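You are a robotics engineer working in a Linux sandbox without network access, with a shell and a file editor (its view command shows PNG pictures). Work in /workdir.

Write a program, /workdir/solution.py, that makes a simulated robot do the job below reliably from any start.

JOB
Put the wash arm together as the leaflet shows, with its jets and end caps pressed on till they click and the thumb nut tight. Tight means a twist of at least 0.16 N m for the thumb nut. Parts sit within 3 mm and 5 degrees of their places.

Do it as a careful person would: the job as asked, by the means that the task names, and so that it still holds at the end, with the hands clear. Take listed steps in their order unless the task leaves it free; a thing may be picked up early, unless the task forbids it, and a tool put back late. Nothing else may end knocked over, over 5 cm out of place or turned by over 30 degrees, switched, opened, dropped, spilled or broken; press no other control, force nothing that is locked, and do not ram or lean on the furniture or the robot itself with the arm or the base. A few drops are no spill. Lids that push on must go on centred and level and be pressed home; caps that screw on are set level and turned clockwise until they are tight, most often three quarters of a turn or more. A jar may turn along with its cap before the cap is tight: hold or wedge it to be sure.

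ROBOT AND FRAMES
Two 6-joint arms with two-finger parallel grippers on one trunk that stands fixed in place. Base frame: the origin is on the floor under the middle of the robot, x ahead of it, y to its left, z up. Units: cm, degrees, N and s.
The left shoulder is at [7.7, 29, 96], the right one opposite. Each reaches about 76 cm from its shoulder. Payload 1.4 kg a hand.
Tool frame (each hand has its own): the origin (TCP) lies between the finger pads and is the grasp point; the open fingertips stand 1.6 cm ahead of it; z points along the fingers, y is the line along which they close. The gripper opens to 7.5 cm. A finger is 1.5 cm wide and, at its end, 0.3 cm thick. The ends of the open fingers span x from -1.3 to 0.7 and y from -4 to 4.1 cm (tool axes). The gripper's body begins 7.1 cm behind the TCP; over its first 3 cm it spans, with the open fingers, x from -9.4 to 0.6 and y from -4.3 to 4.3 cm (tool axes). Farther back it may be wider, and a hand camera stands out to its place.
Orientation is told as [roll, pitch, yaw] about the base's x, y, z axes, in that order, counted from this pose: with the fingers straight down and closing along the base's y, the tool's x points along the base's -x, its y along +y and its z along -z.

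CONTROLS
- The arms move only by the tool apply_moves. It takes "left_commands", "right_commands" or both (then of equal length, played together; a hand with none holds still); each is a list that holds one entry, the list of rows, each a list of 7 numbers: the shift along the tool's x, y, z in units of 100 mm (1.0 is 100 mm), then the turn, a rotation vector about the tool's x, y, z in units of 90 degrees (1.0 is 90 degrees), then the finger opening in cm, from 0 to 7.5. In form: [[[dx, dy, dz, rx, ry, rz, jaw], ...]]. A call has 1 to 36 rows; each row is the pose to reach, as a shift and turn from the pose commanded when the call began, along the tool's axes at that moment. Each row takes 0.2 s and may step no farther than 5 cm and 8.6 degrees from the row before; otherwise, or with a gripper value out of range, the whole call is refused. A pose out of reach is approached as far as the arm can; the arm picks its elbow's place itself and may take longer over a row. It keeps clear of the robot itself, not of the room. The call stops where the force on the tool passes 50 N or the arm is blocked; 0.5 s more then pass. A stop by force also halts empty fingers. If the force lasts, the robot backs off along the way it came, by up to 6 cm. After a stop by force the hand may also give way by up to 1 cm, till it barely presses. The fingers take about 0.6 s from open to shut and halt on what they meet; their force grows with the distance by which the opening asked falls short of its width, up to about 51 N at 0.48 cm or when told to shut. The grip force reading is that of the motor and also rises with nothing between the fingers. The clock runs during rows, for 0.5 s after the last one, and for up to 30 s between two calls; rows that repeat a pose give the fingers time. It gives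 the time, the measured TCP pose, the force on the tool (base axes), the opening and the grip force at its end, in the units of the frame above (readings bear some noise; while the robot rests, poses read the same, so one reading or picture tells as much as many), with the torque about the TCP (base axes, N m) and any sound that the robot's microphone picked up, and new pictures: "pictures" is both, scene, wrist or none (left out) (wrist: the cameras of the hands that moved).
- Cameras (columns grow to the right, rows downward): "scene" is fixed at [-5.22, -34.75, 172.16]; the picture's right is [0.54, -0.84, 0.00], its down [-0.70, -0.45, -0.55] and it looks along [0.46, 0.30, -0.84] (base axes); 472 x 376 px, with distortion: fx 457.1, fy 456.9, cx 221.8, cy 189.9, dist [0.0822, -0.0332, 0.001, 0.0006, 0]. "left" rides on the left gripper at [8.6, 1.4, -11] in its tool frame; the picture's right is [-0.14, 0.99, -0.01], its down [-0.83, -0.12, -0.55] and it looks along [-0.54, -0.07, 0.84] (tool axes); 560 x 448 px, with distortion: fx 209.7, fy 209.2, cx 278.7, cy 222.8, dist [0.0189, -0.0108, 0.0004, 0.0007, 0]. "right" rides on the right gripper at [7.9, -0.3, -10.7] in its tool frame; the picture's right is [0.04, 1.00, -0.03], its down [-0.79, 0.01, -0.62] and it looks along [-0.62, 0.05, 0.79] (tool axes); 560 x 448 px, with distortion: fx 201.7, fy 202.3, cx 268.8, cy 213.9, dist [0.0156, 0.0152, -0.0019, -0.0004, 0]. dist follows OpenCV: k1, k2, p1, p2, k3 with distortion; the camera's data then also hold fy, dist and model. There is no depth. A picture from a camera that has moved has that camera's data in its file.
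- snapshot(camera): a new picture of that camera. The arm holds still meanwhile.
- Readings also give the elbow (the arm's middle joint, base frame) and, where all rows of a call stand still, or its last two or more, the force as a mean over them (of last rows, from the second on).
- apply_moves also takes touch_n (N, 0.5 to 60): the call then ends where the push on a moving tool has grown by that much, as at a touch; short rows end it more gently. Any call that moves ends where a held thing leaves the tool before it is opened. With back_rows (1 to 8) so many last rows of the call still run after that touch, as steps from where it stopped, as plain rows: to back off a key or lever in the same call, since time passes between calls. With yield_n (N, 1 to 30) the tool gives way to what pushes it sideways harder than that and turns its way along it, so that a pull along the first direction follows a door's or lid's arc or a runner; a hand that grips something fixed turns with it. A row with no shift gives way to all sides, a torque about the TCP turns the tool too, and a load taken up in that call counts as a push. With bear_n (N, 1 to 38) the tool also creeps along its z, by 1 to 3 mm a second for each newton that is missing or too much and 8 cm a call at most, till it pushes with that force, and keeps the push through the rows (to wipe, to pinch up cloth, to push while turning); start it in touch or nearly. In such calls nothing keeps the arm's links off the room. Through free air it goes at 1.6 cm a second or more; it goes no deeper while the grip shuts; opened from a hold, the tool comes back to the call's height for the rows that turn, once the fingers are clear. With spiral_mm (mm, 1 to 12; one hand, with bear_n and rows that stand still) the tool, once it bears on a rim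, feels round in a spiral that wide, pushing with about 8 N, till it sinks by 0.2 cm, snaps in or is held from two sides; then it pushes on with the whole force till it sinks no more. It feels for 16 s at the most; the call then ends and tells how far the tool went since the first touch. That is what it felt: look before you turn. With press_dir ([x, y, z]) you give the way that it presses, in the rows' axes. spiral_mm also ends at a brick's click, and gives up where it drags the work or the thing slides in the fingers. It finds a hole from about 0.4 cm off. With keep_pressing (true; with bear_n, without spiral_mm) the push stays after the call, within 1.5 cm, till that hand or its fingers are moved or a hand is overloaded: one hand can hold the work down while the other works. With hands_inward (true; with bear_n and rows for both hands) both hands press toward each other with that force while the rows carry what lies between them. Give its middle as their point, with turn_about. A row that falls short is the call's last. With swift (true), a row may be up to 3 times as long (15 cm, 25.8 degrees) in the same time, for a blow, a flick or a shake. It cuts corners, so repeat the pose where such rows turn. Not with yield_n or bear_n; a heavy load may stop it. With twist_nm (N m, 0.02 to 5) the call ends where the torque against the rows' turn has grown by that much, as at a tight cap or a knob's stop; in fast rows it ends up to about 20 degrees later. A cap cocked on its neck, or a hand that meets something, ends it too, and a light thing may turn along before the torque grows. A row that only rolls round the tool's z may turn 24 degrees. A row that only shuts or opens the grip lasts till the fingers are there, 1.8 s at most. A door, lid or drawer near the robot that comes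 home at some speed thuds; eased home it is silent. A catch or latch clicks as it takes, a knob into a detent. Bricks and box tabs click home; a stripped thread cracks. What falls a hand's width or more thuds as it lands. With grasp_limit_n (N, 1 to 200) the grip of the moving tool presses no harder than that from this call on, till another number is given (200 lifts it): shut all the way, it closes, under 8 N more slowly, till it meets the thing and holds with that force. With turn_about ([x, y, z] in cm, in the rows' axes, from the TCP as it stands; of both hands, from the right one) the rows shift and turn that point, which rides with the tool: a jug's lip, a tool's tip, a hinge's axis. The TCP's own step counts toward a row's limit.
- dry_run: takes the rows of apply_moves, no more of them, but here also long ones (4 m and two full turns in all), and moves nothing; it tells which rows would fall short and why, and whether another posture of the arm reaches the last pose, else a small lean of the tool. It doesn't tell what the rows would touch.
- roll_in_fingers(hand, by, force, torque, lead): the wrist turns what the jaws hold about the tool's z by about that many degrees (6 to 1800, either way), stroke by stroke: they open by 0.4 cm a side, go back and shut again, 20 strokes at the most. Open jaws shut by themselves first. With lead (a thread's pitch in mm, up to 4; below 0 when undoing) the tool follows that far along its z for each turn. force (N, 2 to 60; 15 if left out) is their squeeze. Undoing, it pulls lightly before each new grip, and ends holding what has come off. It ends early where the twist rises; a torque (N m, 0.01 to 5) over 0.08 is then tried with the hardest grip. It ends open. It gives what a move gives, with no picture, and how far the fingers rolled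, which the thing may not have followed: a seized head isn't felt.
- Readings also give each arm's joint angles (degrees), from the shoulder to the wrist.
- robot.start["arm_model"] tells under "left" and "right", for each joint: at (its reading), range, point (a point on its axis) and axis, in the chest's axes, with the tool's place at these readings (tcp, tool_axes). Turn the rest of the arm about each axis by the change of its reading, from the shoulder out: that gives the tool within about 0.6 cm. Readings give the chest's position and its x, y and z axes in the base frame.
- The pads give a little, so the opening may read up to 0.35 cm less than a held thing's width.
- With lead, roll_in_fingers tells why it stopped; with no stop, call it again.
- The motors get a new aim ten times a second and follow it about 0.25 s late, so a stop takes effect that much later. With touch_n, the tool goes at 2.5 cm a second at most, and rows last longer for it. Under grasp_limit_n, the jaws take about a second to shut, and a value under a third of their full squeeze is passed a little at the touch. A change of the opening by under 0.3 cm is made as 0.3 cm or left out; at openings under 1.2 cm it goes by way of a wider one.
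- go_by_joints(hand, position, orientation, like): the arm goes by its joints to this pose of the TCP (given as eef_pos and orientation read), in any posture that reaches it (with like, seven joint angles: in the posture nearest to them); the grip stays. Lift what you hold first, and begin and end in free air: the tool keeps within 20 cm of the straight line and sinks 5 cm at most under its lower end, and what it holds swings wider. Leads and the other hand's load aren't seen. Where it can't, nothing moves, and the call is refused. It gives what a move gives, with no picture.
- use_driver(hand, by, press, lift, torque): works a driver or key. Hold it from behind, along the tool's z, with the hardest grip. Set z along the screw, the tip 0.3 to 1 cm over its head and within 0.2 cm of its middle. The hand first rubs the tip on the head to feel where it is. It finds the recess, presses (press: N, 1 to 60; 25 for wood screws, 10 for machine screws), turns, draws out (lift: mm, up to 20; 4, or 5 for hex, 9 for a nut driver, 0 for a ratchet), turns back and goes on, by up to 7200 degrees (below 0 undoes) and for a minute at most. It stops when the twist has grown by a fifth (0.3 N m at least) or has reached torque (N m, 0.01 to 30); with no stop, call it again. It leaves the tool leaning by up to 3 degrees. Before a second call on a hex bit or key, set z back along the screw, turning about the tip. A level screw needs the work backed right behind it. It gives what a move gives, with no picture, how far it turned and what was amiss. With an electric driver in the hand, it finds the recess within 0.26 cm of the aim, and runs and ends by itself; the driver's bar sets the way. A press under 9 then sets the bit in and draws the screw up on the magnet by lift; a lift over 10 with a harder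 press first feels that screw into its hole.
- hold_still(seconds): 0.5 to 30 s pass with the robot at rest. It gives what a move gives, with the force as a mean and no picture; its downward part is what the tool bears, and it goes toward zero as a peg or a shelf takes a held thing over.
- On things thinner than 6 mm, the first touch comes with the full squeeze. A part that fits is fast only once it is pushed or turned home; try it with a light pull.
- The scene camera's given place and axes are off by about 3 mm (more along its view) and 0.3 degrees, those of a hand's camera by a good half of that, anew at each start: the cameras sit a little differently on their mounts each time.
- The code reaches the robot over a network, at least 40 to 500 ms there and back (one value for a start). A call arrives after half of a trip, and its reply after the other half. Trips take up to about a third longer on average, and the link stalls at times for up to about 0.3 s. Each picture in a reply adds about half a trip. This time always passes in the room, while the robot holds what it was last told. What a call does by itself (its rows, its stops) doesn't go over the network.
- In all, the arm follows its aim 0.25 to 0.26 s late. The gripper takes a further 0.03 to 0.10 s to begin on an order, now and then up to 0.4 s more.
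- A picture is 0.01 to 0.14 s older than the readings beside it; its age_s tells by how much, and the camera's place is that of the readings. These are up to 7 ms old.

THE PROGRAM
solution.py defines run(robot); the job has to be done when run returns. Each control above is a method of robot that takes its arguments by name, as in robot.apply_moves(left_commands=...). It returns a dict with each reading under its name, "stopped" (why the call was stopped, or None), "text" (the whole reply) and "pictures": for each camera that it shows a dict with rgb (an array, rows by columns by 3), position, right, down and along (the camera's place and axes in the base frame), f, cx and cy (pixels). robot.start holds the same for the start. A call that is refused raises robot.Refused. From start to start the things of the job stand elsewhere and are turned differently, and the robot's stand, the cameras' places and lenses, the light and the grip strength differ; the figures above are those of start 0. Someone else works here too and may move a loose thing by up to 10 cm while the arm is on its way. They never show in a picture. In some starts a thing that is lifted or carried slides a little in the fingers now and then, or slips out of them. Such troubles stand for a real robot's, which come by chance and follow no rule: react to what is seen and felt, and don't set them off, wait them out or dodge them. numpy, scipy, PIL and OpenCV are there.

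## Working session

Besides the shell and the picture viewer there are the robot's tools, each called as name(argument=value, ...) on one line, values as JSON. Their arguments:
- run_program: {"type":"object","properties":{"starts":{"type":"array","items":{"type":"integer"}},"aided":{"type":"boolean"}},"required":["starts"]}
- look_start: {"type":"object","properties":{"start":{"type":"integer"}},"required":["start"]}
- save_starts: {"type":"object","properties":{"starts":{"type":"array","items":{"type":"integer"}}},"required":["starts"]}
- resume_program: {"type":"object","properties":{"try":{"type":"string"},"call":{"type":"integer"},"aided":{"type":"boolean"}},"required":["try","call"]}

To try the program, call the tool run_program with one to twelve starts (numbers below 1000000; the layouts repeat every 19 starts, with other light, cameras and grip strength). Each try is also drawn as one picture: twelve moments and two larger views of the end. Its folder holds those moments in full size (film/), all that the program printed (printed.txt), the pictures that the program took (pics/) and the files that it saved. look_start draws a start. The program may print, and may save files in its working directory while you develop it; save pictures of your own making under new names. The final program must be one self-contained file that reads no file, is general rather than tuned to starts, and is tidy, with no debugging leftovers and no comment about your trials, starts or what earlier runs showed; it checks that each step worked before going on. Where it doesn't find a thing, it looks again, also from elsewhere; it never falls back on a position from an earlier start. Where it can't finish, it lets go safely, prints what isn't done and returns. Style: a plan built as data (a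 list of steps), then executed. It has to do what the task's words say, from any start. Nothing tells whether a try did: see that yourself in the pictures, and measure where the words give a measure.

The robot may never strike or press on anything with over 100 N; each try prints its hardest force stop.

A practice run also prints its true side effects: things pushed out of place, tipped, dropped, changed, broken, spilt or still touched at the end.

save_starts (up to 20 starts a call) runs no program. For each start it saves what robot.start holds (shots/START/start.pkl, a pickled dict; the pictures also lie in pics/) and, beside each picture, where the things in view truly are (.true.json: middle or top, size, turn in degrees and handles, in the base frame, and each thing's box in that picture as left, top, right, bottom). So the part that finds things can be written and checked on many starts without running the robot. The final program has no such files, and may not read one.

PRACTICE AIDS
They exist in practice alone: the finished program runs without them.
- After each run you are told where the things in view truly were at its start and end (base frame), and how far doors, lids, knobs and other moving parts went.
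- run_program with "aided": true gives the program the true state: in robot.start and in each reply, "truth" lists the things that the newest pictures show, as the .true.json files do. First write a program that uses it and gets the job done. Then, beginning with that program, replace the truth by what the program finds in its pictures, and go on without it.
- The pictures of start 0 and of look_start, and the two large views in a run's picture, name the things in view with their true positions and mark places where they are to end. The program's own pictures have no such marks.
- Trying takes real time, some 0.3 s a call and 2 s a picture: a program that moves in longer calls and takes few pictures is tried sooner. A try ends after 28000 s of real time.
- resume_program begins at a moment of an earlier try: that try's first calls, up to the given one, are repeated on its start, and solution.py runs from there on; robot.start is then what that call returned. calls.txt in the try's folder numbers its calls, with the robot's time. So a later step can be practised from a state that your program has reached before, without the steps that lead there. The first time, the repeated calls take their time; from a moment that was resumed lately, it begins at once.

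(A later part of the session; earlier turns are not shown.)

```bash
cd /workdir && cat src/3_view.py src/4_model.py
```

```text
# ---------------------------------------------------------------- pictures

def sample(image, pixels):
    pixels = np.asarray(pixels, np.float32)
    values = cv2.remap(image, pixels.reshape(len(pixels), -1, 2), None, cv2.INTER_LINEAR,
                       borderMode=cv2.BORDER_REPLICATE)
    return values.reshape(pixels.shape[:-1] + image.shape[2:])


def blur(image, sigma):
    return cv2.GaussianBlur(image, (0, 0), sigma)


def hull(pixels):
    return cv2.convexHull(np.float32(pixels))[:, 0]


def contour(pixels, count):
    """Evenly spaced points round some pixels, and their outward normals."""
    ring = hull(pixels).astype(float)
    ring = np.vstack([ring, ring[:1]])
    run = np.r_[0, np.cumsum(length(np.diff(ring, axis=0)))]
    stops = np.linspace(0, run[-1], count, endpoint=False)
    points = np.c_[np.interp(stops, run, ring[:, 0]), np.interp(stops, run, ring[:, 1])]
    along = np.roll(points, -1, 0) - np.roll(points, 1, 0)
    return points, along[:, ::-1] * [1, -1] / (length(along)[:, None] + 1e-9)


class View:
    """One picture of a hand camera; pose is the camera's place in the table frame."""
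    CELL = 0.2
    RANGE = 52.0

    def __init__(self, picture, mount, opening):
        self.focal = np.array([picture["f"], picture.get("fy", picture["f"])])
        self.middle = np.array([picture["cx"], picture["cy"]])
        self.distortion = np.array(picture.get("dist", np.zeros(5)), float)
        rgb = np.float32(picture["rgb"])
        self.size = np.array(rgb.shape[1::-1])
        self.pose = mount
        self.free = self.beside_gripper(opening)
        some = rgb[::4, ::4].reshape(-1, 3)
        some = some[some.max(1) <= max(250, np.percentile(some.max(1), 50))]
        white = np.median(some[some.min(1) >= np.percentile(some.min(1), 75)], axis=0)
        self.colour = rgb / np.maximum(white, 1)
        self.shade = np.log(self.colour.mean(2) + 0.1)

    def beside_gripper(self, opening):
        """A mask that is 1 where the gripper leaves the view free."""
        mask = np.ones(self.size[::-1], np.uint8)
        solids = [list(itertools.product((-9.4, 0.7), (-4.5, 4.5), (-6.4, -10.5)))]
        for side, k in itertools.product((-1, 1), range(len(FINGER) - 1)):
            solids.append([(x, side * (opening / 2 + y), z) for z, back, front, thick in FINGER[k:k + 2]
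                           for x in (back, front) for y in (0, thick)])
        for corners in solids:
            cv2.fillConvexPoly(mask, np.int32(hull(self.project(corners)).round()), 0)
        return np.float32(cv2.erode(mask, np.ones((5, 5)), borderValue=0))

    def project(self, points):
        local = (np.asarray(points, float) - self.pose[:3, 3]) @ self.pose[:3, :3]
        depth = np.maximum(local[..., 2], 0.5)
        x, y = local[..., 0] / depth, local[..., 1] / depth
        k1, k2, p1, p2, k3 = self.distortion
        r = np.minimum(x * x + y * y, 3.5)
        stretch = 1 + r * (k1 + r * (k2 + r * k3)) + np.clip(2 * (p1 * y + p2 * x), -0.1, 0.1)
        return np.stack([x * stretch + p2 * r, y * stretch + p1 * r], -1) * self.focal + self.middle

    def ground(self, pixels, height):
        """Where the rays through some pixels meet a level."""
        plain = (np.reshape(pixels, (-1, 1, 2)) - self.middle) / self.focal
        if not len(plain):
            return np.zeros((0, 3))
        plain = cv2.undistortPointsIter(plain, np.eye(3), self.distortion, None, None, (3, 30, 1e-8))
        rays = np.c_[plain[:, 0], np.ones(len(plain))] @ self.pose[:3, :3].T
        return self.pose[:3, 3] + rays * (height - self.pose[2, 3]) / np.minimum(rays[:, 2:], -0.02)

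    def distance(self, points):
        return length(points - self.pose[:3, 3])

    def steepness(self, points):
        return (self.pose[2, 3] - points[..., 2]) / self.distance(points)

    def sharpness(self, points):
        """Pixels to the cm at some points."""
        return self.focal[0] / self.distance(points)

    def shows(self, points):
        near = (self.distance(points) < self.RANGE) & (self.steepness(points) > 0.3)
        return near & (sample(self.free, self.project(points)) > 0.5)

    def blobs(self):
        """For each shape, the pixels at which something of its size and colour shows."""
        ahead = direction(bearing(np.cross(UP, self.pose[:3, 0])) + np.pi)
        depth, width = np.mgrid[-8:54:self.CELL, -48:48:self.CELL]
        plane = (np.r_[self.pose[:2, 3], 1.8] + depth[..., None] * ahead
                 + width[..., None] * np.cross(UP, ahead))
        pixels = self.project(plane)
        valid = self.shows(plane)
        colour = sample(blur(self.colour, 0.7), pixels)
        shade = np.log(colour.mean(2) + 0.1)
        red, green, blue = cv2.split(colour / (colour.max(2, keepdims=True) + 0.1))
        _, saturation, value = cv2.split(cv2.cvtColor(colour + 0.03, cv2.COLOR_RGB2HSV))
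        likeness = {
            "wash jet": np.maximum(blue - np.maximum(red, green), 0),
            "wide jet": np.maximum(red - np.maximum(green, blue), 0),
            "thrust ring": np.maximum(green - np.maximum(red, blue), 0),
            "thumb nut": np.maximum(np.minimum(red, green) - blue, 0),
            "end cap": np.clip(1.3 - 3 * saturation, 0, 1) * np.clip(2.6 - 3.5 * value, 0, 1),
            "nozzle": shade,
        }
        found = {}
        for kind, shape in SHAPES.items():
            radius = shape.radius if kind in likeness else shape.bore
            sigma = max(0.8 * radius, 0.28) / self.CELL
            smooth = blur(likeness.get(kind, -shade), sigma)
            xx, xy, yy = (cv2.Sobel(smooth, -1, 2 - k, k) / 4 for k in range(3))
            peak = -((xx + yy) / 2 + np.hypot((xx - yy) / 2, xy)) * sigma ** 2
            top = (peak == cv2.dilate(peak, np.ones((7, 7)))) & (peak > 0.015) & valid
            found[kind] = pixels[top][np.argsort(-peak[top])[:80 if shape.steel else 14]]
        return found

    def silhouette(self, kind, foot, scale):
        rings = [CIRCLE * radius + UP * height for radius, height in SHAPES[kind].profile]
        return self.project(foot + scale * np.vstack(rings))

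    def measure(self, kind, foot, scale, seed, free=None, search=2.0, least=0.6):
        """Fits a shape's edges near the seed pixel; gives its pixel, or None if it isn't there."""
        shape = SHAPES[kind]
        free = self.free if free is None else free
        shift = seed - self.project(foot + UP * shape.centre * scale)

        def ring(radius):
            return self.project(foot + scale * (UP * shape.height + CIRCLE * radius))

        outer = ring(shape.radius - 0.03) if shape.flat else self.silhouette(kind, foot, scale)
        curves = [contour(outer, 40)] + [contour(ring(shape.bore), 24) for _ in range(shape.bore > 0)]
        points, normals = (np.vstack(part) for part in zip(*curves))
        hollow = np.arange(len(points)) >= 40
        radius = length(curves[0][0] - curves[0][0].mean(0)).mean()
        if shape.steel and shape.bore:
            points, normals, hollow, search = points[hollow], normals[hollow], hollow[hollow], search + radius
        shown = sample(free, points + shift) > 0.5
        if shown.mean() < (0.8 if shape.steel else 0.35):
            return None
        move, growth, quality = self.fit_edges(points[shown] + shift, normals[shown], hollow[shown],
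                                               search + 0.2 * radius)
        self.last = dict(growth=growth[0], bore=growth[1], quality=quality, radius=radius, shown=shown.mean())
        if quality < least or np.abs(growth).max() > 0.8 + 0.1 * radius:
            return None
        if shape.steel:
            return seed + move

        def tint(radius):
            pixels = ring(radius) + shift + move
            pixels = pixels[sample(free, pixels) >= sample(free, pixels).max()]
            median = np.median(sample(self.colour, pixels), axis=0) + np.float32(0.03)
            return cv2.cvtColor(median[None, None], cv2.COLOR_RGB2HSV)[0, 0]

        hue, saturation, value = tint((max(shape.bore, 0.5) + shape.profile[-1][0]) / 2)
        holed = tint(0.2)[2] < 0.75 * value
        self.last.update(hue=hue, sat=saturation, value=value, hole=tint(0.2)[2] / value)
        if shape.hue:
            right = abs(wrap(hue - shape.hue[0], 360)) < shape.hue[1] and saturation > 0.2
        else:
            right = saturation < 0.3 and shape.grey[0] < value < shape.grey[1] and holed == (shape.bore > 0)
        return seed + move if right else None

    def fit_edges(self, points, normals, hollow, search):
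        """Shifts curves onto the picture's edges; the hollow points have to be darker inside.

        Gives the shift, how much outline and hole had to swell, and how well the edges agree.
        """
        def step(middles, half):
            inner, outer = (sample(self.colour, middles + side * normals) for side in (-half, half))
            darker = np.log((outer.sum(-1) + 0.3) / (inner.sum(-1) + 0.3))
            return np.where(hollow, np.maximum(darker, 0), length(outer - inner))

        ticks = np.linspace(-search, search, 2 * int(np.clip(1.5 * search, 4, 14)) + 1)
        shifts = np.stack(np.meshgrid(ticks, ticks), -1).reshape(-1, 2)
        score = np.sqrt(step(points + shifts[:, None], 1.0)).mean(1)
        fit = np.r_[shifts[np.argmax(score * (1 - 0.1 * (length(shifts) / search) ** 2))], 0, 0]
        slopes = np.c_[normals, ~hollow, hollow]
        for reach in (2.5, 1.8, 1.8):
            ticks = np.arange(-reach - 0.5, reach + 0.6, 0.25)[:, None]
            swell = (slopes[:, 2:] @ fit[2:] + ticks)[..., None]
            edges = step(points + fit[:2] + normals * swell, 0.75)
            peak = np.argmax(edges * np.exp(-0.5 * (ticks / reach) ** 2), axis=0)
            contrast = edges[peak, np.arange(len(peak))]
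            crest = np.maximum(edges - 0.6 * contrast, 1e-9) * (np.abs(ticks - ticks[peak, 0]) < 1.6)
            offset = (crest * ticks).sum(0) / crest.sum(0)
            weight = np.minimum(contrast / 0.07, 1) / (1 + (offset / 0.6) ** 2)
            stiffness = np.array([0, 0, 3.0, 3.0])
            fit += np.linalg.solve(slopes.T * weight @ slopes + np.diag(stiffness + 0.1),
                                   slopes.T * weight @ offset - stiffness * fit)
        return fit[:2], fit[2:], weight.mean()


def find_rows(points, stations, slack):
    """The likeliest (middle, angle) of a row of marks at the stations, among some points."""
    stations = np.sort(stations)
    first, second = np.triu_indices(len(points), 1)
    span = length(points[second] - points[first])
    guesses = []
    for a, b in itertools.combinations(stations, 2):
        near = np.abs(span / (b - a) - 1) < slack
        if b - a < 0.3 * np.ptp(stations) or not near.any():
            continue
        start, step = points[first[near]], (points[second] - points[first])[near] / (b - a)
        places = np.r_[stations, (stations[1:] + stations[:-1]) / 2, 0]
        for bend in np.linspace(-1, 1, 5) * slack / 50:
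            along = places - a + bend * (places - a) * (places - b)
            spots = start[:, None] + step[:, None] * along[:, None]
            hit = np.exp(-(cKDTree(points).query(spots)[0] / 0.45) ** 2)
            score = hit[:, :len(stations)].sum(1) - hit[:, len(stations):-1].sum(1)
            guesses += [(score[k], spots[k, -1], bearing(step[k])) for k in np.argsort(-score)[:3]]
    rows = []
    for score, middle, angle in sorted(guesses, key=lambda guess: -guess[0]):
        if score > 0.62 * len(stations) and all(length(middle - other) > 1.5 for other, _ in rows):
            rows.append((middle, angle))
    return rows[:3]
# ---------------------------------------------------------------- the arms' geometry

class Linkage:
    """One arm's kinematics, both as its motors read them and as they truly are."""
    JOINTS = [0, 1, 3, 4, 5, 6]
    FIELD = np.array([0.15] * 3 + [0.1 * DEG] * 3)   # error that changes smoothly with the posture
    PLAY = np.array([0.3 * DEG])                     # slack of the first joint

    def __init__(self, side, start, state):
        model, chest = start["arm_model"][side], np.array(start["chest position"])
        self.side, self.state = side, state
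        self.zero = np.radians(model["at"])[self.JOINTS]
        self.limits = np.radians(model["range"])[self.JOINTS]
        self.pivots = np.array(model["point"])[self.JOINTS] + chest
        self.axes = np.array(model["axis"])[self.JOINTS]
        self.axes /= length(self.axes)[:, None]
        axes = Rotation.from_matrix(np.transpose(model["tool_axes"])).as_matrix()
        self.home = pose(axes, model["tcp"] + chest)
        self.base = self.pivots[0] * [1, 1, 0]
        errors = {
            "offsets": np.array([1.0, 2.5, 3.0, 4.5, 2.0, 2.0]) * DEG,
            "sag": [0.02, 0.02],
            "base": [0.8, 0.5, 0.8, 0.8 * DEG, 0.8 * DEG],
            "field": self.FIELD,
            "play": self.PLAY,
            "mount": [0.2] * 3 + [0.2 * DEG] * 3,
        }
        for name, sigma in errors.items():
            state.add((side, name), 0, sigma)
        self.keys = [(side, name) for name in errors] + ["table"]
        self.memo = None, None

    def forward(self, joints):
        """The pose that the motors read at these joint angles, and its Jacobian."""
        chain, axes, pivots = np.eye(4), [], []
        for axis, pivot, angle in zip(self.axes, self.pivots, joints - self.zero):
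            axes.append(chain[:3, :3] @ axis)
            pivots.append(apply(chain, pivot))
            rotation = turn(axis * angle)
            chain = chain @ pose(rotation, pivot - rotation @ pivot)
        chain = chain @ self.home
        return chain, np.hstack([np.cross(axes, chain[:3, 3] - pivots), axes]).T

    def true(self, joints):
        """The tool's true pose in the table frame, and its Jacobian."""
        blocks = [self.state[key] for key in self.keys]
        inputs = np.concatenate([joints] + blocks).tobytes()
        if inputs != self.memo[0]:
            offsets, sag, base, field_error, play, _, table = blocks
            levers = self.forward(joints)[1][2, 1:3] / 40
            tool, jacobian = self.forward(joints + offsets + np.r_[play, sag * levers, 0, 0, 0])
            tilt = turn(np.r_[base[3:], 0])
            tool = pose(tilt, base[:3] + self.pivots[0] - tilt @ self.pivots[0] - UP * table) @ tool
            tool = pose(turn(field_error[3:]) @ tool[:3, :3], tool[:3, 3] + field_error[:3])
            self.memo = inputs, (tool, jacobian)
        return self.memo[1]

    def solve(self, goal, joints, model=None):
        """Joint angles near the given ones that bring the tool to a pose, or None."""
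        for _ in range(20):
            tool, jacobian = (model or self.true)(joints)
            error = difference(goal, tool)
            if np.abs(error).max() < 1e-4:
                return joints
            step = np.linalg.solve(jacobian, error)
            joints = joints + step * min(1, 0.3 / np.abs(step).max())
        return None

    def read(self, reply):
        """The tool's pose as a reply gives it, and the joint angles that agree with it."""
        rotation = Rotation.from_euler("xyz", reply[f"{self.side}_orientation"], degrees=True)
        tool = pose(rotation.as_matrix() @ FINGERS_DOWN, reply[f"{self.side}_eef_pos"])
        joints = np.radians(reply[f"{self.side}_joint angles"])[self.JOINTS]
        rough, jacobian = self.forward(joints)
        weight = np.repeat([0.05 ** 2, 1.0], 3)
        normal = jacobian.T * weight @ jacobian + np.eye(6)
        return tool, joints + np.linalg.solve(normal, jacobian.T * weight @ difference(tool, rough))
```

```bash
cd /workdir && cat src/5_world.py src/6_arm.py
```

```text
# ---------------------------------------------------------------- the things on the table

@dataclass(eq=False)
class Thing:
    """A rigid thing; the filter holds its foot's x, y, z and its angle under this key."""
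    name: str
    marks: list                     # (shape, place along the thing, height)
    holder: object = None           # the arm that carries it
    grip: np.ndarray = None         # from the table frame at the grasp to tool axes
    level: float = None             # the height of what it stands on, once that is sure
    trust: float = 0.0
    seen: list = field(default_factory=list)    # its marks found in the last picture
    missed: list = field(default_factory=list)  # those that should have been found


class World:
    """All that is known of the table and the things on it."""

    def __init__(self, start):
        self.state = Filter()
        self.state.add("table", start["chest position"][2] - 22, [2.0])
        self.state.add("scale", 1, [0.05])
        self.things = []

    @property
    def scale(self):
        return self.state["scale"][0]

    def named(self, name):
        return sorted((thing for thing in self.things if thing.name == name), key=lambda t: -t.trust)

    def place(self, thing):
        """A thing's foot and angle in the table frame."""
        block = self.state[thing]
        if thing.holder is None:
            return block
        frame = thing.holder.tool() @ thing.grip
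        return np.r_[apply(frame, block[:3]), bearing(frame[:3, :3] @ direction(block[3]))]

    def point(self, thing, along=0.0, height=0.0):
        """A point of a thing, given at the thing's nominal size, in the table frame."""
        block = self.state[thing]
        point = block[:3] + self.scale * (direction(block[3]) * along + UP * height)
        return point if thing.holder is None else apply(thing.holder.tool() @ thing.grip, point)

    def centre(self, thing, mark):
        kind, along, height = mark
        return self.point(thing, along, height + SHAPES[kind].centre)

    def add(self, name, foot, angle=0.0, marks=None):
        thing = Thing(name, list(marks or ROWS.get(name, [(name, 0.0, 0.0)])))
        height, spread = (0.0, 0.0) if name == "wash arm" else (0.8 * TRAY_FLOOR, 0.2)
        self.state.add(thing, np.r_[foot[:2], height, angle], [3, 3, spread, 0.2])
        self.things.append(thing)
        return thing

    def remove(self, thing):
        self.things.remove(thing)
        self.state.drop(thing)

    def attach(self, thing, arm):
        """From now on the thing rides with an arm's tool."""
        grip = inverse(arm.tool())

        def carried():
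            frame, block = inverse(arm.tool() @ grip), self.state[thing]
            return np.r_[apply(frame, block[:3]), block[3] + frame[1, 0]]

        self.state.redefine(thing, carried, arm.links.keys + [thing])
        thing.holder, thing.grip = arm, grip

    def detach(self, thing):
        self.state.redefine(thing, lambda: self.place(thing), thing.holder.links.keys + [thing])
        thing.holder = None

    def look(self, arm, picture):
        """Takes in a picture of an arm's camera."""
        view = View(picture, arm.mount(), arm.width)
        view.pose = arm.tool() @ arm.mount()
        blobs = view.blobs()
        marks = self.expected(view, [t for t in self.things if t.holder in (None, arm)])
        for thing in self.things:
            thing.seen, thing.missed = [], []
        self.take_in(arm, view, marks, self.match(arm, view, blobs, marks)[1])
        for thing in self.things:
            if thing.seen or thing.missed:
                share = len(thing.seen) / len(thing.seen + thing.missed)
                weight = min(2, 30 / view.distance(self.point(thing))) ** 2
                thing.trust = min(thing.trust + (1 if share > 0.5 else -0.7) * weight, 8)
        for thing in self.things[:]:
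            if thing.trust < 0 and thing.holder is None and thing.name != "wash arm":
                self.remove(thing)
        self.find_bars(arm, view, blobs)
        self.find_parts(arm, view, blobs)
        self.settle_levels()
        return view

    def expected(self, view, things):
        marks = [(thing, mark) for thing in things for mark in thing.marks]
        return [(thing, mark) for thing, mark in marks
                if view.shows(self.centre(thing, mark) + CIRCLE[::12] * 0.2).any()]

    def predictor(self, arm, view, marks):
        """A function that gives the marks' pixels, and the blocks that it reads."""
        def pixels():
            view.pose = arm.tool() @ arm.mount()
            return view.project([self.centre(thing, mark) for thing, mark in marks])

        return pixels, arm.links.keys + ["scale"] + [thing for thing, _ in marks]

    def match(self, arm, view, blobs, marks):
        if not marks:
            return 0.0, []
        pixels, jacobian = self.state.linearise(*self.predictor(arm, view, marks))
        noise = [0.6 + 0.15 * view.sharpness(self.centre(*pair)) for pair in marks]
        return associate(pixels.reshape(-1, 2), jacobian @ self.state.cov @ jacobian.T,
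                         [blobs[mark[0]] for _, mark in marks], np.array(noise))

    def take_in(self, arm, view, marks, seeds):
        """Measures marks near their seed pixels, the nearest first, and updates the filter."""
        free, found = view.free.copy(), []
        ranges = [view.distance(self.centre(*pair)) for pair in marks]
        for index in np.argsort(ranges):
            thing, mark = marks[index]
            kind, foot, seed = mark[0], self.point(thing, *mark[1:]), seeds[index]
            pixel = view.measure(kind, foot, self.scale, seed, free)
            outline = view.silhouette(kind, foot, self.scale) + seed - view.project(self.centre(thing, mark))
            clear = sample(free, outline).mean()
            faint = SHAPES[kind].steel and SHAPES[kind].bore * view.sharpness(foot) * view.steepness(foot) < 1.3
            if pixel is not None:
                sigma = (0.2 + 0.01 * ranges[index]) * (3 - 2 * clear) + 0.2 * faint * view.sharpness(foot)
                found.append((marks[index], pixel, [sigma]))
            elif clear > 0.8:
                thing.missed.append(mark)
            if not SHAPES[kind].steel and (pixel is not None or thing.holder):
                edge = np.int32(hull(outline).round())
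                cv2.polylines(cv2.fillConvexPoly(free, edge, 0), [edge], True, 0, 3)
        if found:
            pairs, pixels, sigmas = zip(*found)
            fits = self.state.observe(*self.predictor(arm, view, pairs), pixels, np.array(sigmas))
            for (thing, mark), fit in zip(pairs, fits):
                (thing.seen if fit else thing.missed).append(mark)
        view.pose = arm.tool() @ arm.mount()

    def find_row(self, arm, view, blobs, name, marks):
        """Searches a whole picture for the wash arm or the rinse arm; gives its middle and angle."""
        heights = {kind: height + SHAPES[kind].centre for kind, _, height in marks}
        points = np.vstack([view.ground(blobs[kind], height) for kind, height in heights.items()])
        rows = []
        for middle, angle in find_rows(points, sorted({along for _, along, _ in marks}), 0.2):
            trial = self.add(name, middle, angle, marks)
            pairs = self.expected(view, [trial])
            score, seeds = self.match(arm, view, blobs, pairs)
            count = sum(view.measure(mark[0], self.point(trial, *mark[1:]), self.scale, seed) is not None
                        for (_, mark), seed in zip(pairs, seeds))
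            self.remove(trial)
            if count >= 0.8 * len(marks):
                rows.append((score, middle, angle))
        return max(rows, key=lambda row: row[0])[1:] if rows else None

    def find_bars(self, arm, view, blobs):
        """Finds the wash arm and the rinse arm where they are unknown or have been moved."""
        for name in ROWS:
            old = next(iter(self.named(name)), None)
            if old and (old.holder or len(old.seen) > len(old.missed)):
                continue
            row = self.find_row(arm, view, blobs, name, old.marks if old else ROWS[name])
            if row is None:
                continue
            thing = old or self.add(name, *row)
            if old:
                _, _, height, angle = self.state[old]
                self.state.drop(old)
                self.state.add(old, np.r_[row[0][:2], height, angle + wrap(row[1] - angle, np.pi)],
                               [3, 3, 0.3 * (name != "wash arm"), 0.2])
            thing.trust, thing.seen, thing.missed = 3, [], []
            marks = self.expected(view, [thing])
            self.take_in(arm, view, marks, self.match(arm, view, blobs, marks)[1])

    def find_parts(self, arm, view, blobs):
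        """Adds the small parts that a picture shows where none was known."""
        marks, seeds = [], []
        for kind, shape in SHAPES.items():
            if shape.steel or kind in ROWS:
                continue
            for seed, centre in zip(blobs[kind], view.ground(blobs[kind], TRAY_FLOOR + shape.centre)):
                foot = centre - UP * shape.centre
                near = [thing for thing in self.things if self.gap(thing, foot) < 0.8 * shape.radius]
                if view.distance(foot) > 45 or any(t.name in ROWS or not t.missed for t in near):
                    continue
                pixel = view.measure(kind, foot, self.scale, seed, least=0.72)
                if pixel is not None and not self.explained(view, pixel, marks):
                    for thing in near:
                        self.remove(thing)
                    thing = self.add(kind, view.ground(pixel, TRAY_FLOOR + shape.centre)[0])
                    thing.trust = min(2, 30 / view.distance(foot)) ** 2 / 2
                    marks.append((thing, thing.marks[0]))
                    seeds.append(pixel)
        self.take_in(arm, view, marks, seeds)

    def explained(self, view, pixel, new_marks):
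        """Whether a pixel lies on a mark that is accounted for."""
        marks = new_marks + [(thing, mark) for thing in self.things
                             for mark in (thing.marks if thing.holder or thing.name in ROWS else thing.seen)]
        outlines = (view.silhouette(mark[0], self.point(thing, *mark[1:]), self.scale) for thing, mark in marks)
        return any(cv2.pointPolygonTest(hull(outline), tuple(pixel), True) > -1 for outline in outlines)

    def gap(self, thing, point):
        """The level distance from a thing's edge to a point."""
        half, radius = FOOTPRINTS.get(thing.name) or (0.0, SHAPES[thing.name].radius)
        place = self.place(thing)
        offset, axis = (point - place[:3]) * [1, 1, 0], direction(place[3])
        along = np.clip(offset @ axis, -half * self.scale, half * self.scale)
        return length(offset - np.multiply.outer(along, axis)) - radius * self.scale

    def settle_levels(self):
        """Sets loose things on the tray's floor or on the table once it is sure which."""
        for thing in self.things:
            if thing.level is None and thing.holder is None and thing.name != "wash arm":
                height, sigma = self.state[thing][2], self.state.sigma(thing)[2]
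                odds = TRAY_FLOOR * (height - TRAY_FLOOR / 2) / sigma ** 2
                if abs(odds) > 7:
                    thing.level = TRAY_FLOOR * (odds > 0)
                    self.state.observe(lambda: self.state[thing][2], [thing], thing.level, 0.02)
# ---------------------------------------------------------------- moving an arm

PAD = np.array([0.0, 0.0, 1.15])    # where things are held, in tool axes
CRUISE = 12.5                       # height of the pads on their way, clear of the spindle


def stance(point, heading, lean):
    """The tool pose with the pads at a point and the fingers leaning toward a heading."""
    rotation = turn(UP * heading) @ turn([0, -lean, 0]) @ FINGERS_DOWN
    return pose(rotation, point - rotation @ PAD)


class Arm:
    """Moves one arm to poses in the table frame, against its joints' friction."""
    STIFFNESS = np.array([80.0, 80, 80, 10, 10, 10])                # N m / rad
    FRICTION = np.array([0.4, 1.1, 0.8, 0.6, 0.6, 0.6]) * DEG       # how far a joint trails

    def __init__(self, robot, side, world):
        self.robot, self.side, self.world = robot, side, world
        self.links = Linkage(side, robot.start, world.state)
        self.commanded, self.joints = self.links.read(robot.start)
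        picture = robot.start["pictures"][side]
        axes = Rotation.from_matrix(np.c_[picture["right"], picture["down"], picture["along"]])
        self.bracket = inverse(self.links.forward(self.joints)[0]) @ pose(axes.as_matrix(), picture["position"])
        self.width = self.jaw = min(robot.start[f"{side}_width"], 7.5)
        self.aim, self.droop = self.joints, np.zeros(6)
        self.reply, self.in_step, self.snapped = robot.start, False, False

    def tool(self):
        return self.links.true(self.joints)[0]

    def pad(self):
        return apply(self.tool(), PAD)

    def mount(self):
        error = self.world.state[self.side, "mount"]
        return self.bracket @ pose(turn(error[3:]), error[:3])

    def azimuth(self, point):
        return bearing(point - self.links.base)

    def posture(self, goal, least_bend=28):
        """Joint angles for a pose, or None if the arm can't take it with its elbow bent."""
        azimuth = self.azimuth(goal[:3, 3])
        roll = wrap(bearing(goal[:3, 1]) - np.pi / 2 - azimuth)
        joints = self.links.solve(goal, np.array([-azimuth, 0.7, 1.4, 0.8, 1.57, roll]))
        if joints is None or min(joints[2], joints[2] + self.world.state[self.side, "offsets"][2]) < least_bend * DEG:
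            return None
        low, high = self.links.limits.T
        return joints if (np.minimum(joints - low, high - joints) > 4 * DEG).all() else None

    def nearest(self, goal):
        """Joint angles for a pose, drawn in toward the shoulder as far as need be."""
        inward = -direction(self.azimuth(goal[:3, 3]))
        for pull in np.arange(0, 25, 0.7):
            joints = self.posture(shifted(goal, inward * pull))
            if joints is not None:
                return joints
        raise Trouble(f"the {self.side} hand can't reach a place")

    def note(self, reply):
        before, (measured, self.joints) = self.joints, self.links.read(reply)
        self.reply, self.width = reply, reply[f"{self.side}_width"]
        self.snapped |= any(word in str(reply.get("heard")) for word in ("snap", "click"))
        kept = np.exp(-0.01 - length(self.joints - before) / 0.8)
        self.world.state.fade((self.side, "field"), kept, Linkage.FIELD)
        self.world.state.fade((self.side, "play"), 0.3, Linkage.PLAY)
        if reply["stopped"] or "out of reach" in reply["text"]:
            self.commanded, self.aim, self.in_step = measured, self.joints, False
            raise Trouble(reply["stopped"] or f"the {self.side} hand fell short")

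    def play(self, postures, look=False):
        """Goes through a list of joint angles; with look, gives the view at their end."""
        poses = [self.commanded]
        for joints in postures:
            last, step = poses[-1], difference(self.links.forward(joints)[0], poses[-1])
            count = int(max(length(step[:3]) / 3.5, length(step[3:]) / (7.5 * DEG))) + 1
            poses += [pose(turn(step[3:] * k / count) @ last[:3, :3], last[:3, 3] + step[:3] * k / count)
                      for k in range(1, count + 1)]
        for first in range(1, len(poses), 36):
            part = poses[first:first + 36]
            steps = [inverse(self.commanded) @ goal for goal in part]
            rows = [np.r_[step[:3, 3] / 10, turn_vector(step[:3, :3]) / (90 * DEG), self.jaw].tolist()
                    for step in steps]
            pictures = "wrist" if look and part[-1] is poses[-1] else "none"
            reply = self.robot.apply_moves(**{f"{self.side}_commands": [rows]}, pictures=pictures)
            self.commanded, self.aim = part[-1], postures[-1]
            self.note(reply)
        return self.world.look(self, self.reply["pictures"][self.side]) if look else None

    def grip(self, opening, look=False):
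        self.jaw = float(np.clip(opening, 0, 7.5))
        return self.play([self.aim] * 4, look)

    def jump(self, goal):
        """Goes to a pose by the joints, which also tells anew what pose is commanded."""
        self.aim = self.nearest(goal)
        tool = self.links.forward(self.aim)[0]
        angles = Rotation.from_matrix(tool[:3, :3] @ FINGERS_DOWN).as_euler("xyz", degrees=True)
        reply = self.robot.go_by_joints(hand=self.side, position=tool[:3, 3].tolist(), orientation=angles.tolist())
        self.commanded, self.in_step = tool, True
        self.note(reply)

    def shaken(self, postures, strength=1.0):
        """The postures with a small tremble that keeps the joints from sticking."""
        swing = (-1.0) ** np.arange(1, len(postures) + 1) * strength
        return list(np.array(postures) + np.outer(swing, self.FRICTION * [1, 1, -1, 1, 1, 1]))

    def settle(self, goal, look=True, rows=3):
        """Goes to a nearby pose and lets the tremble die away there."""
        joints = self.nearest(goal) - self.droop
        way = [self.aim + (joints - self.aim) * min(k / rows, 1) for k in range(1, rows + 12)]
        return self.play(self.shaken(way, np.minimum(np.arange(len(way))[::-1] / 6, 1.7)), look)

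    def hover(self, goal):
        """Settles at a pose in free air, and learns how far the joints droop there."""
        view = self.settle(goal)
        self.droop += 0.3 * np.clip(self.joints - self.aim - self.droop, -self.FRICTION, self.FRICTION)
        return view

    def rise(self, height, look=False):
        """Goes straight up by a height, slowly at first."""
        start = self.tool()
        lifts = [lift for lift in (0.2, 0.5, 0.9, 1.4, 2.0, 2.8, 3.8, 5.0, 6.5) if lift < height]
        way = self.shaken([self.nearest(shifted(start, UP * lift)) for lift in lifts])
        return self.play(way + [self.nearest(shifted(start, UP * height))] * (1 + look), look)

    def travel(self, goal, look=False):
        """Goes over everything to a pose, swinging sideways at the nearer of the two ends."""
        ends = [shifted(end, UP * max(CRUISE - apply(end, PAD)[2], 0)) for end in (self.tool(), goal)]
        if not self.in_step:
            self.play([self.nearest(ends[0])])
            self.jump(ends[0])
        near, far = sorted(ends, key=lambda end: end[0, 3])
        way = [ends[0], ends[1], goal]
        if far[0, 3] > near[0, 3] + 3 and abs(far[1, 3] - near[1, 3]) > 8:
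            way.insert(1, shifted(far, [near[0, 3] - far[0, 3], 0, 0]))
        return self.play([self.nearest(step) for step in way + [goal] * look], look)

    def nudge(self, point, shift):
        """Moves a point that rides with the tool a little sideways, by the wrist alone."""
        tool, jacobian = self.links.true(self.joints)
        slopes = (jacobian[:3] + np.cross(jacobian[3:].T, point - tool[:3, 3]).T)[:2, 3:5]
        wanted = self.joints[3:5] + np.linalg.solve(slopes, shift[:2])
        for _ in range(4):
            rest = wanted - self.joints[3:5]
            if length(slopes @ rest) < 0.05:
                return
            aim, pulse = self.aim.copy(), np.zeros(6)
            aim[3:5], pulse[3:5] = wanted, 0.5 * DEG * np.sign(rest) * (np.abs(rest) > 0.06 * DEG)
            self.play([aim + pulse, aim])

    def swing(self, point):
        """How a point that rides with the tool moves as the shoulder alone turns."""
        tool, jacobian = self.links.true(self.joints)
        return jacobian[:3, 1] + np.cross(jacobian[3:, 1], point - tool[:3, 3])

    def loaded(self, joints, force, twist=0.0):
        """What to command for the tool to bear down, and twist clockwise, at these joint angles."""
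        jacobian = self.links.true(joints)[1]
        return joints - (jacobian[2] * force / 100 + jacobian[5] * twist) / self.STIFFNESS
```

```bash
cd /workdir; cat dev/c6.py; cat solution.py
```

```text
from c1 import *
# fingertip calibration test on start pictures
import glob
R=[];ims=[]
for k in list(range(20))+list(range(1000,1020)):
    st=pickle.load(open(f'/workdir/shots/{k}/start.pkl','rb'));robot=types.SimpleNamespace(start=st)
    for s in('left','right'):
        W=World(st);A=Arm(robot,s,W);v=View(st['pictures'][s],A.mount(),A.width)
        for sg in(-1,1):
            P=np.array([(x,sg*(A.width/2+y),z) for z,b,f,t in FINGER[:2] for x in(b,f) for y in(0,t)]);uv=v.project(P[2])
            if len(ims)<24 and k%3==0:
                im=cv2.resize(cv2.getRectSubPix(st['pictures'][s]['rgb'],(44,60),(float(uv[0]),float(uv[1]+15)))[...,::-1],None,fx=5,fy=5,interpolation=cv2.INTER_CUBIC)
                im=np.uint8(255*(im/255)**.6);cv2.polylines(im,[np.int32((hull(v.project(P))-uv-[0,15])*5+[109.5,149.5])],True,(0,255,0));ims.append(im)
grid(ims,8)
import sys;sys.path.insert(0,'/workdir/dev')
from kin import *
def run(robot):
    arms={s:Arm(robot,s) for s in('left','right')};Y=dict(left=30,right=-30);truth={}
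    def pol(s,r,az,z,lean): return P([6+r*np.cos(np.radians(az)),Y[s]+r*np.sin(np.radians(az)),z],[0,-lean,az])
    def note(r):
        for t in r['truth']: truth[t['name'],tuple(np.round(t['centre'][:2]))]=t
    for s,A in arms.items(): A.jump(pol(s,22,Y[s]*.7,97,0))
    for s,azs in(('left',(35,10,-15,-40)),('right',(-15,10,35,60))):
        A=arms[s];A.jaw=0
        note(A.go(pol(s,28,azs[1],94,10),pictures='wrist',tag='survey'))
        for az in azs: note(A.go(pol(s,42,az,92,20),pictures='wrist',tag='survey'))
        done=set()
        for t in list(truth.values()):
            c=np.array(t['centre']);r=np.hypot(c[0]-6,c[1]-Y[s]);az=np.degrees(np.arctan2(c[1]-Y[s],c[0]-6))
            own=(c[1]>[u for u in truth.values() if u['name']=='wash arm'][0]['centre'][1])==(s=='left')
            if t['name'] in done or not(t['name']=='wash arm' or own and t['name'] in('bearing sleeve','thrust ring','end cap','thumb nut','rinse arm')): continue
            done.add(t['name']);T=pol(s,np.clip(r,32,54),az,88 if t['name']=='wash arm' else 82,20)
            U=A.C.copy();U[2,3]=89;A.go(U);U=T.copy();U[2,3]=89;A.go(U,jaw=3.5);A.go(T,pictures='wrist',tag=t['name'])
        U=A.C.copy();U[2,3]=92;A.go(U);A.go(pol(s,22,Y[s]*.7,97,0))
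    for l in LOG:
        if l['r']['stopped'] or 'reach' in l['r']['text']: print(l['side'],l['C'][:3,3],l['r']['stopped'],extra(l['r']))
    save(robot)
```

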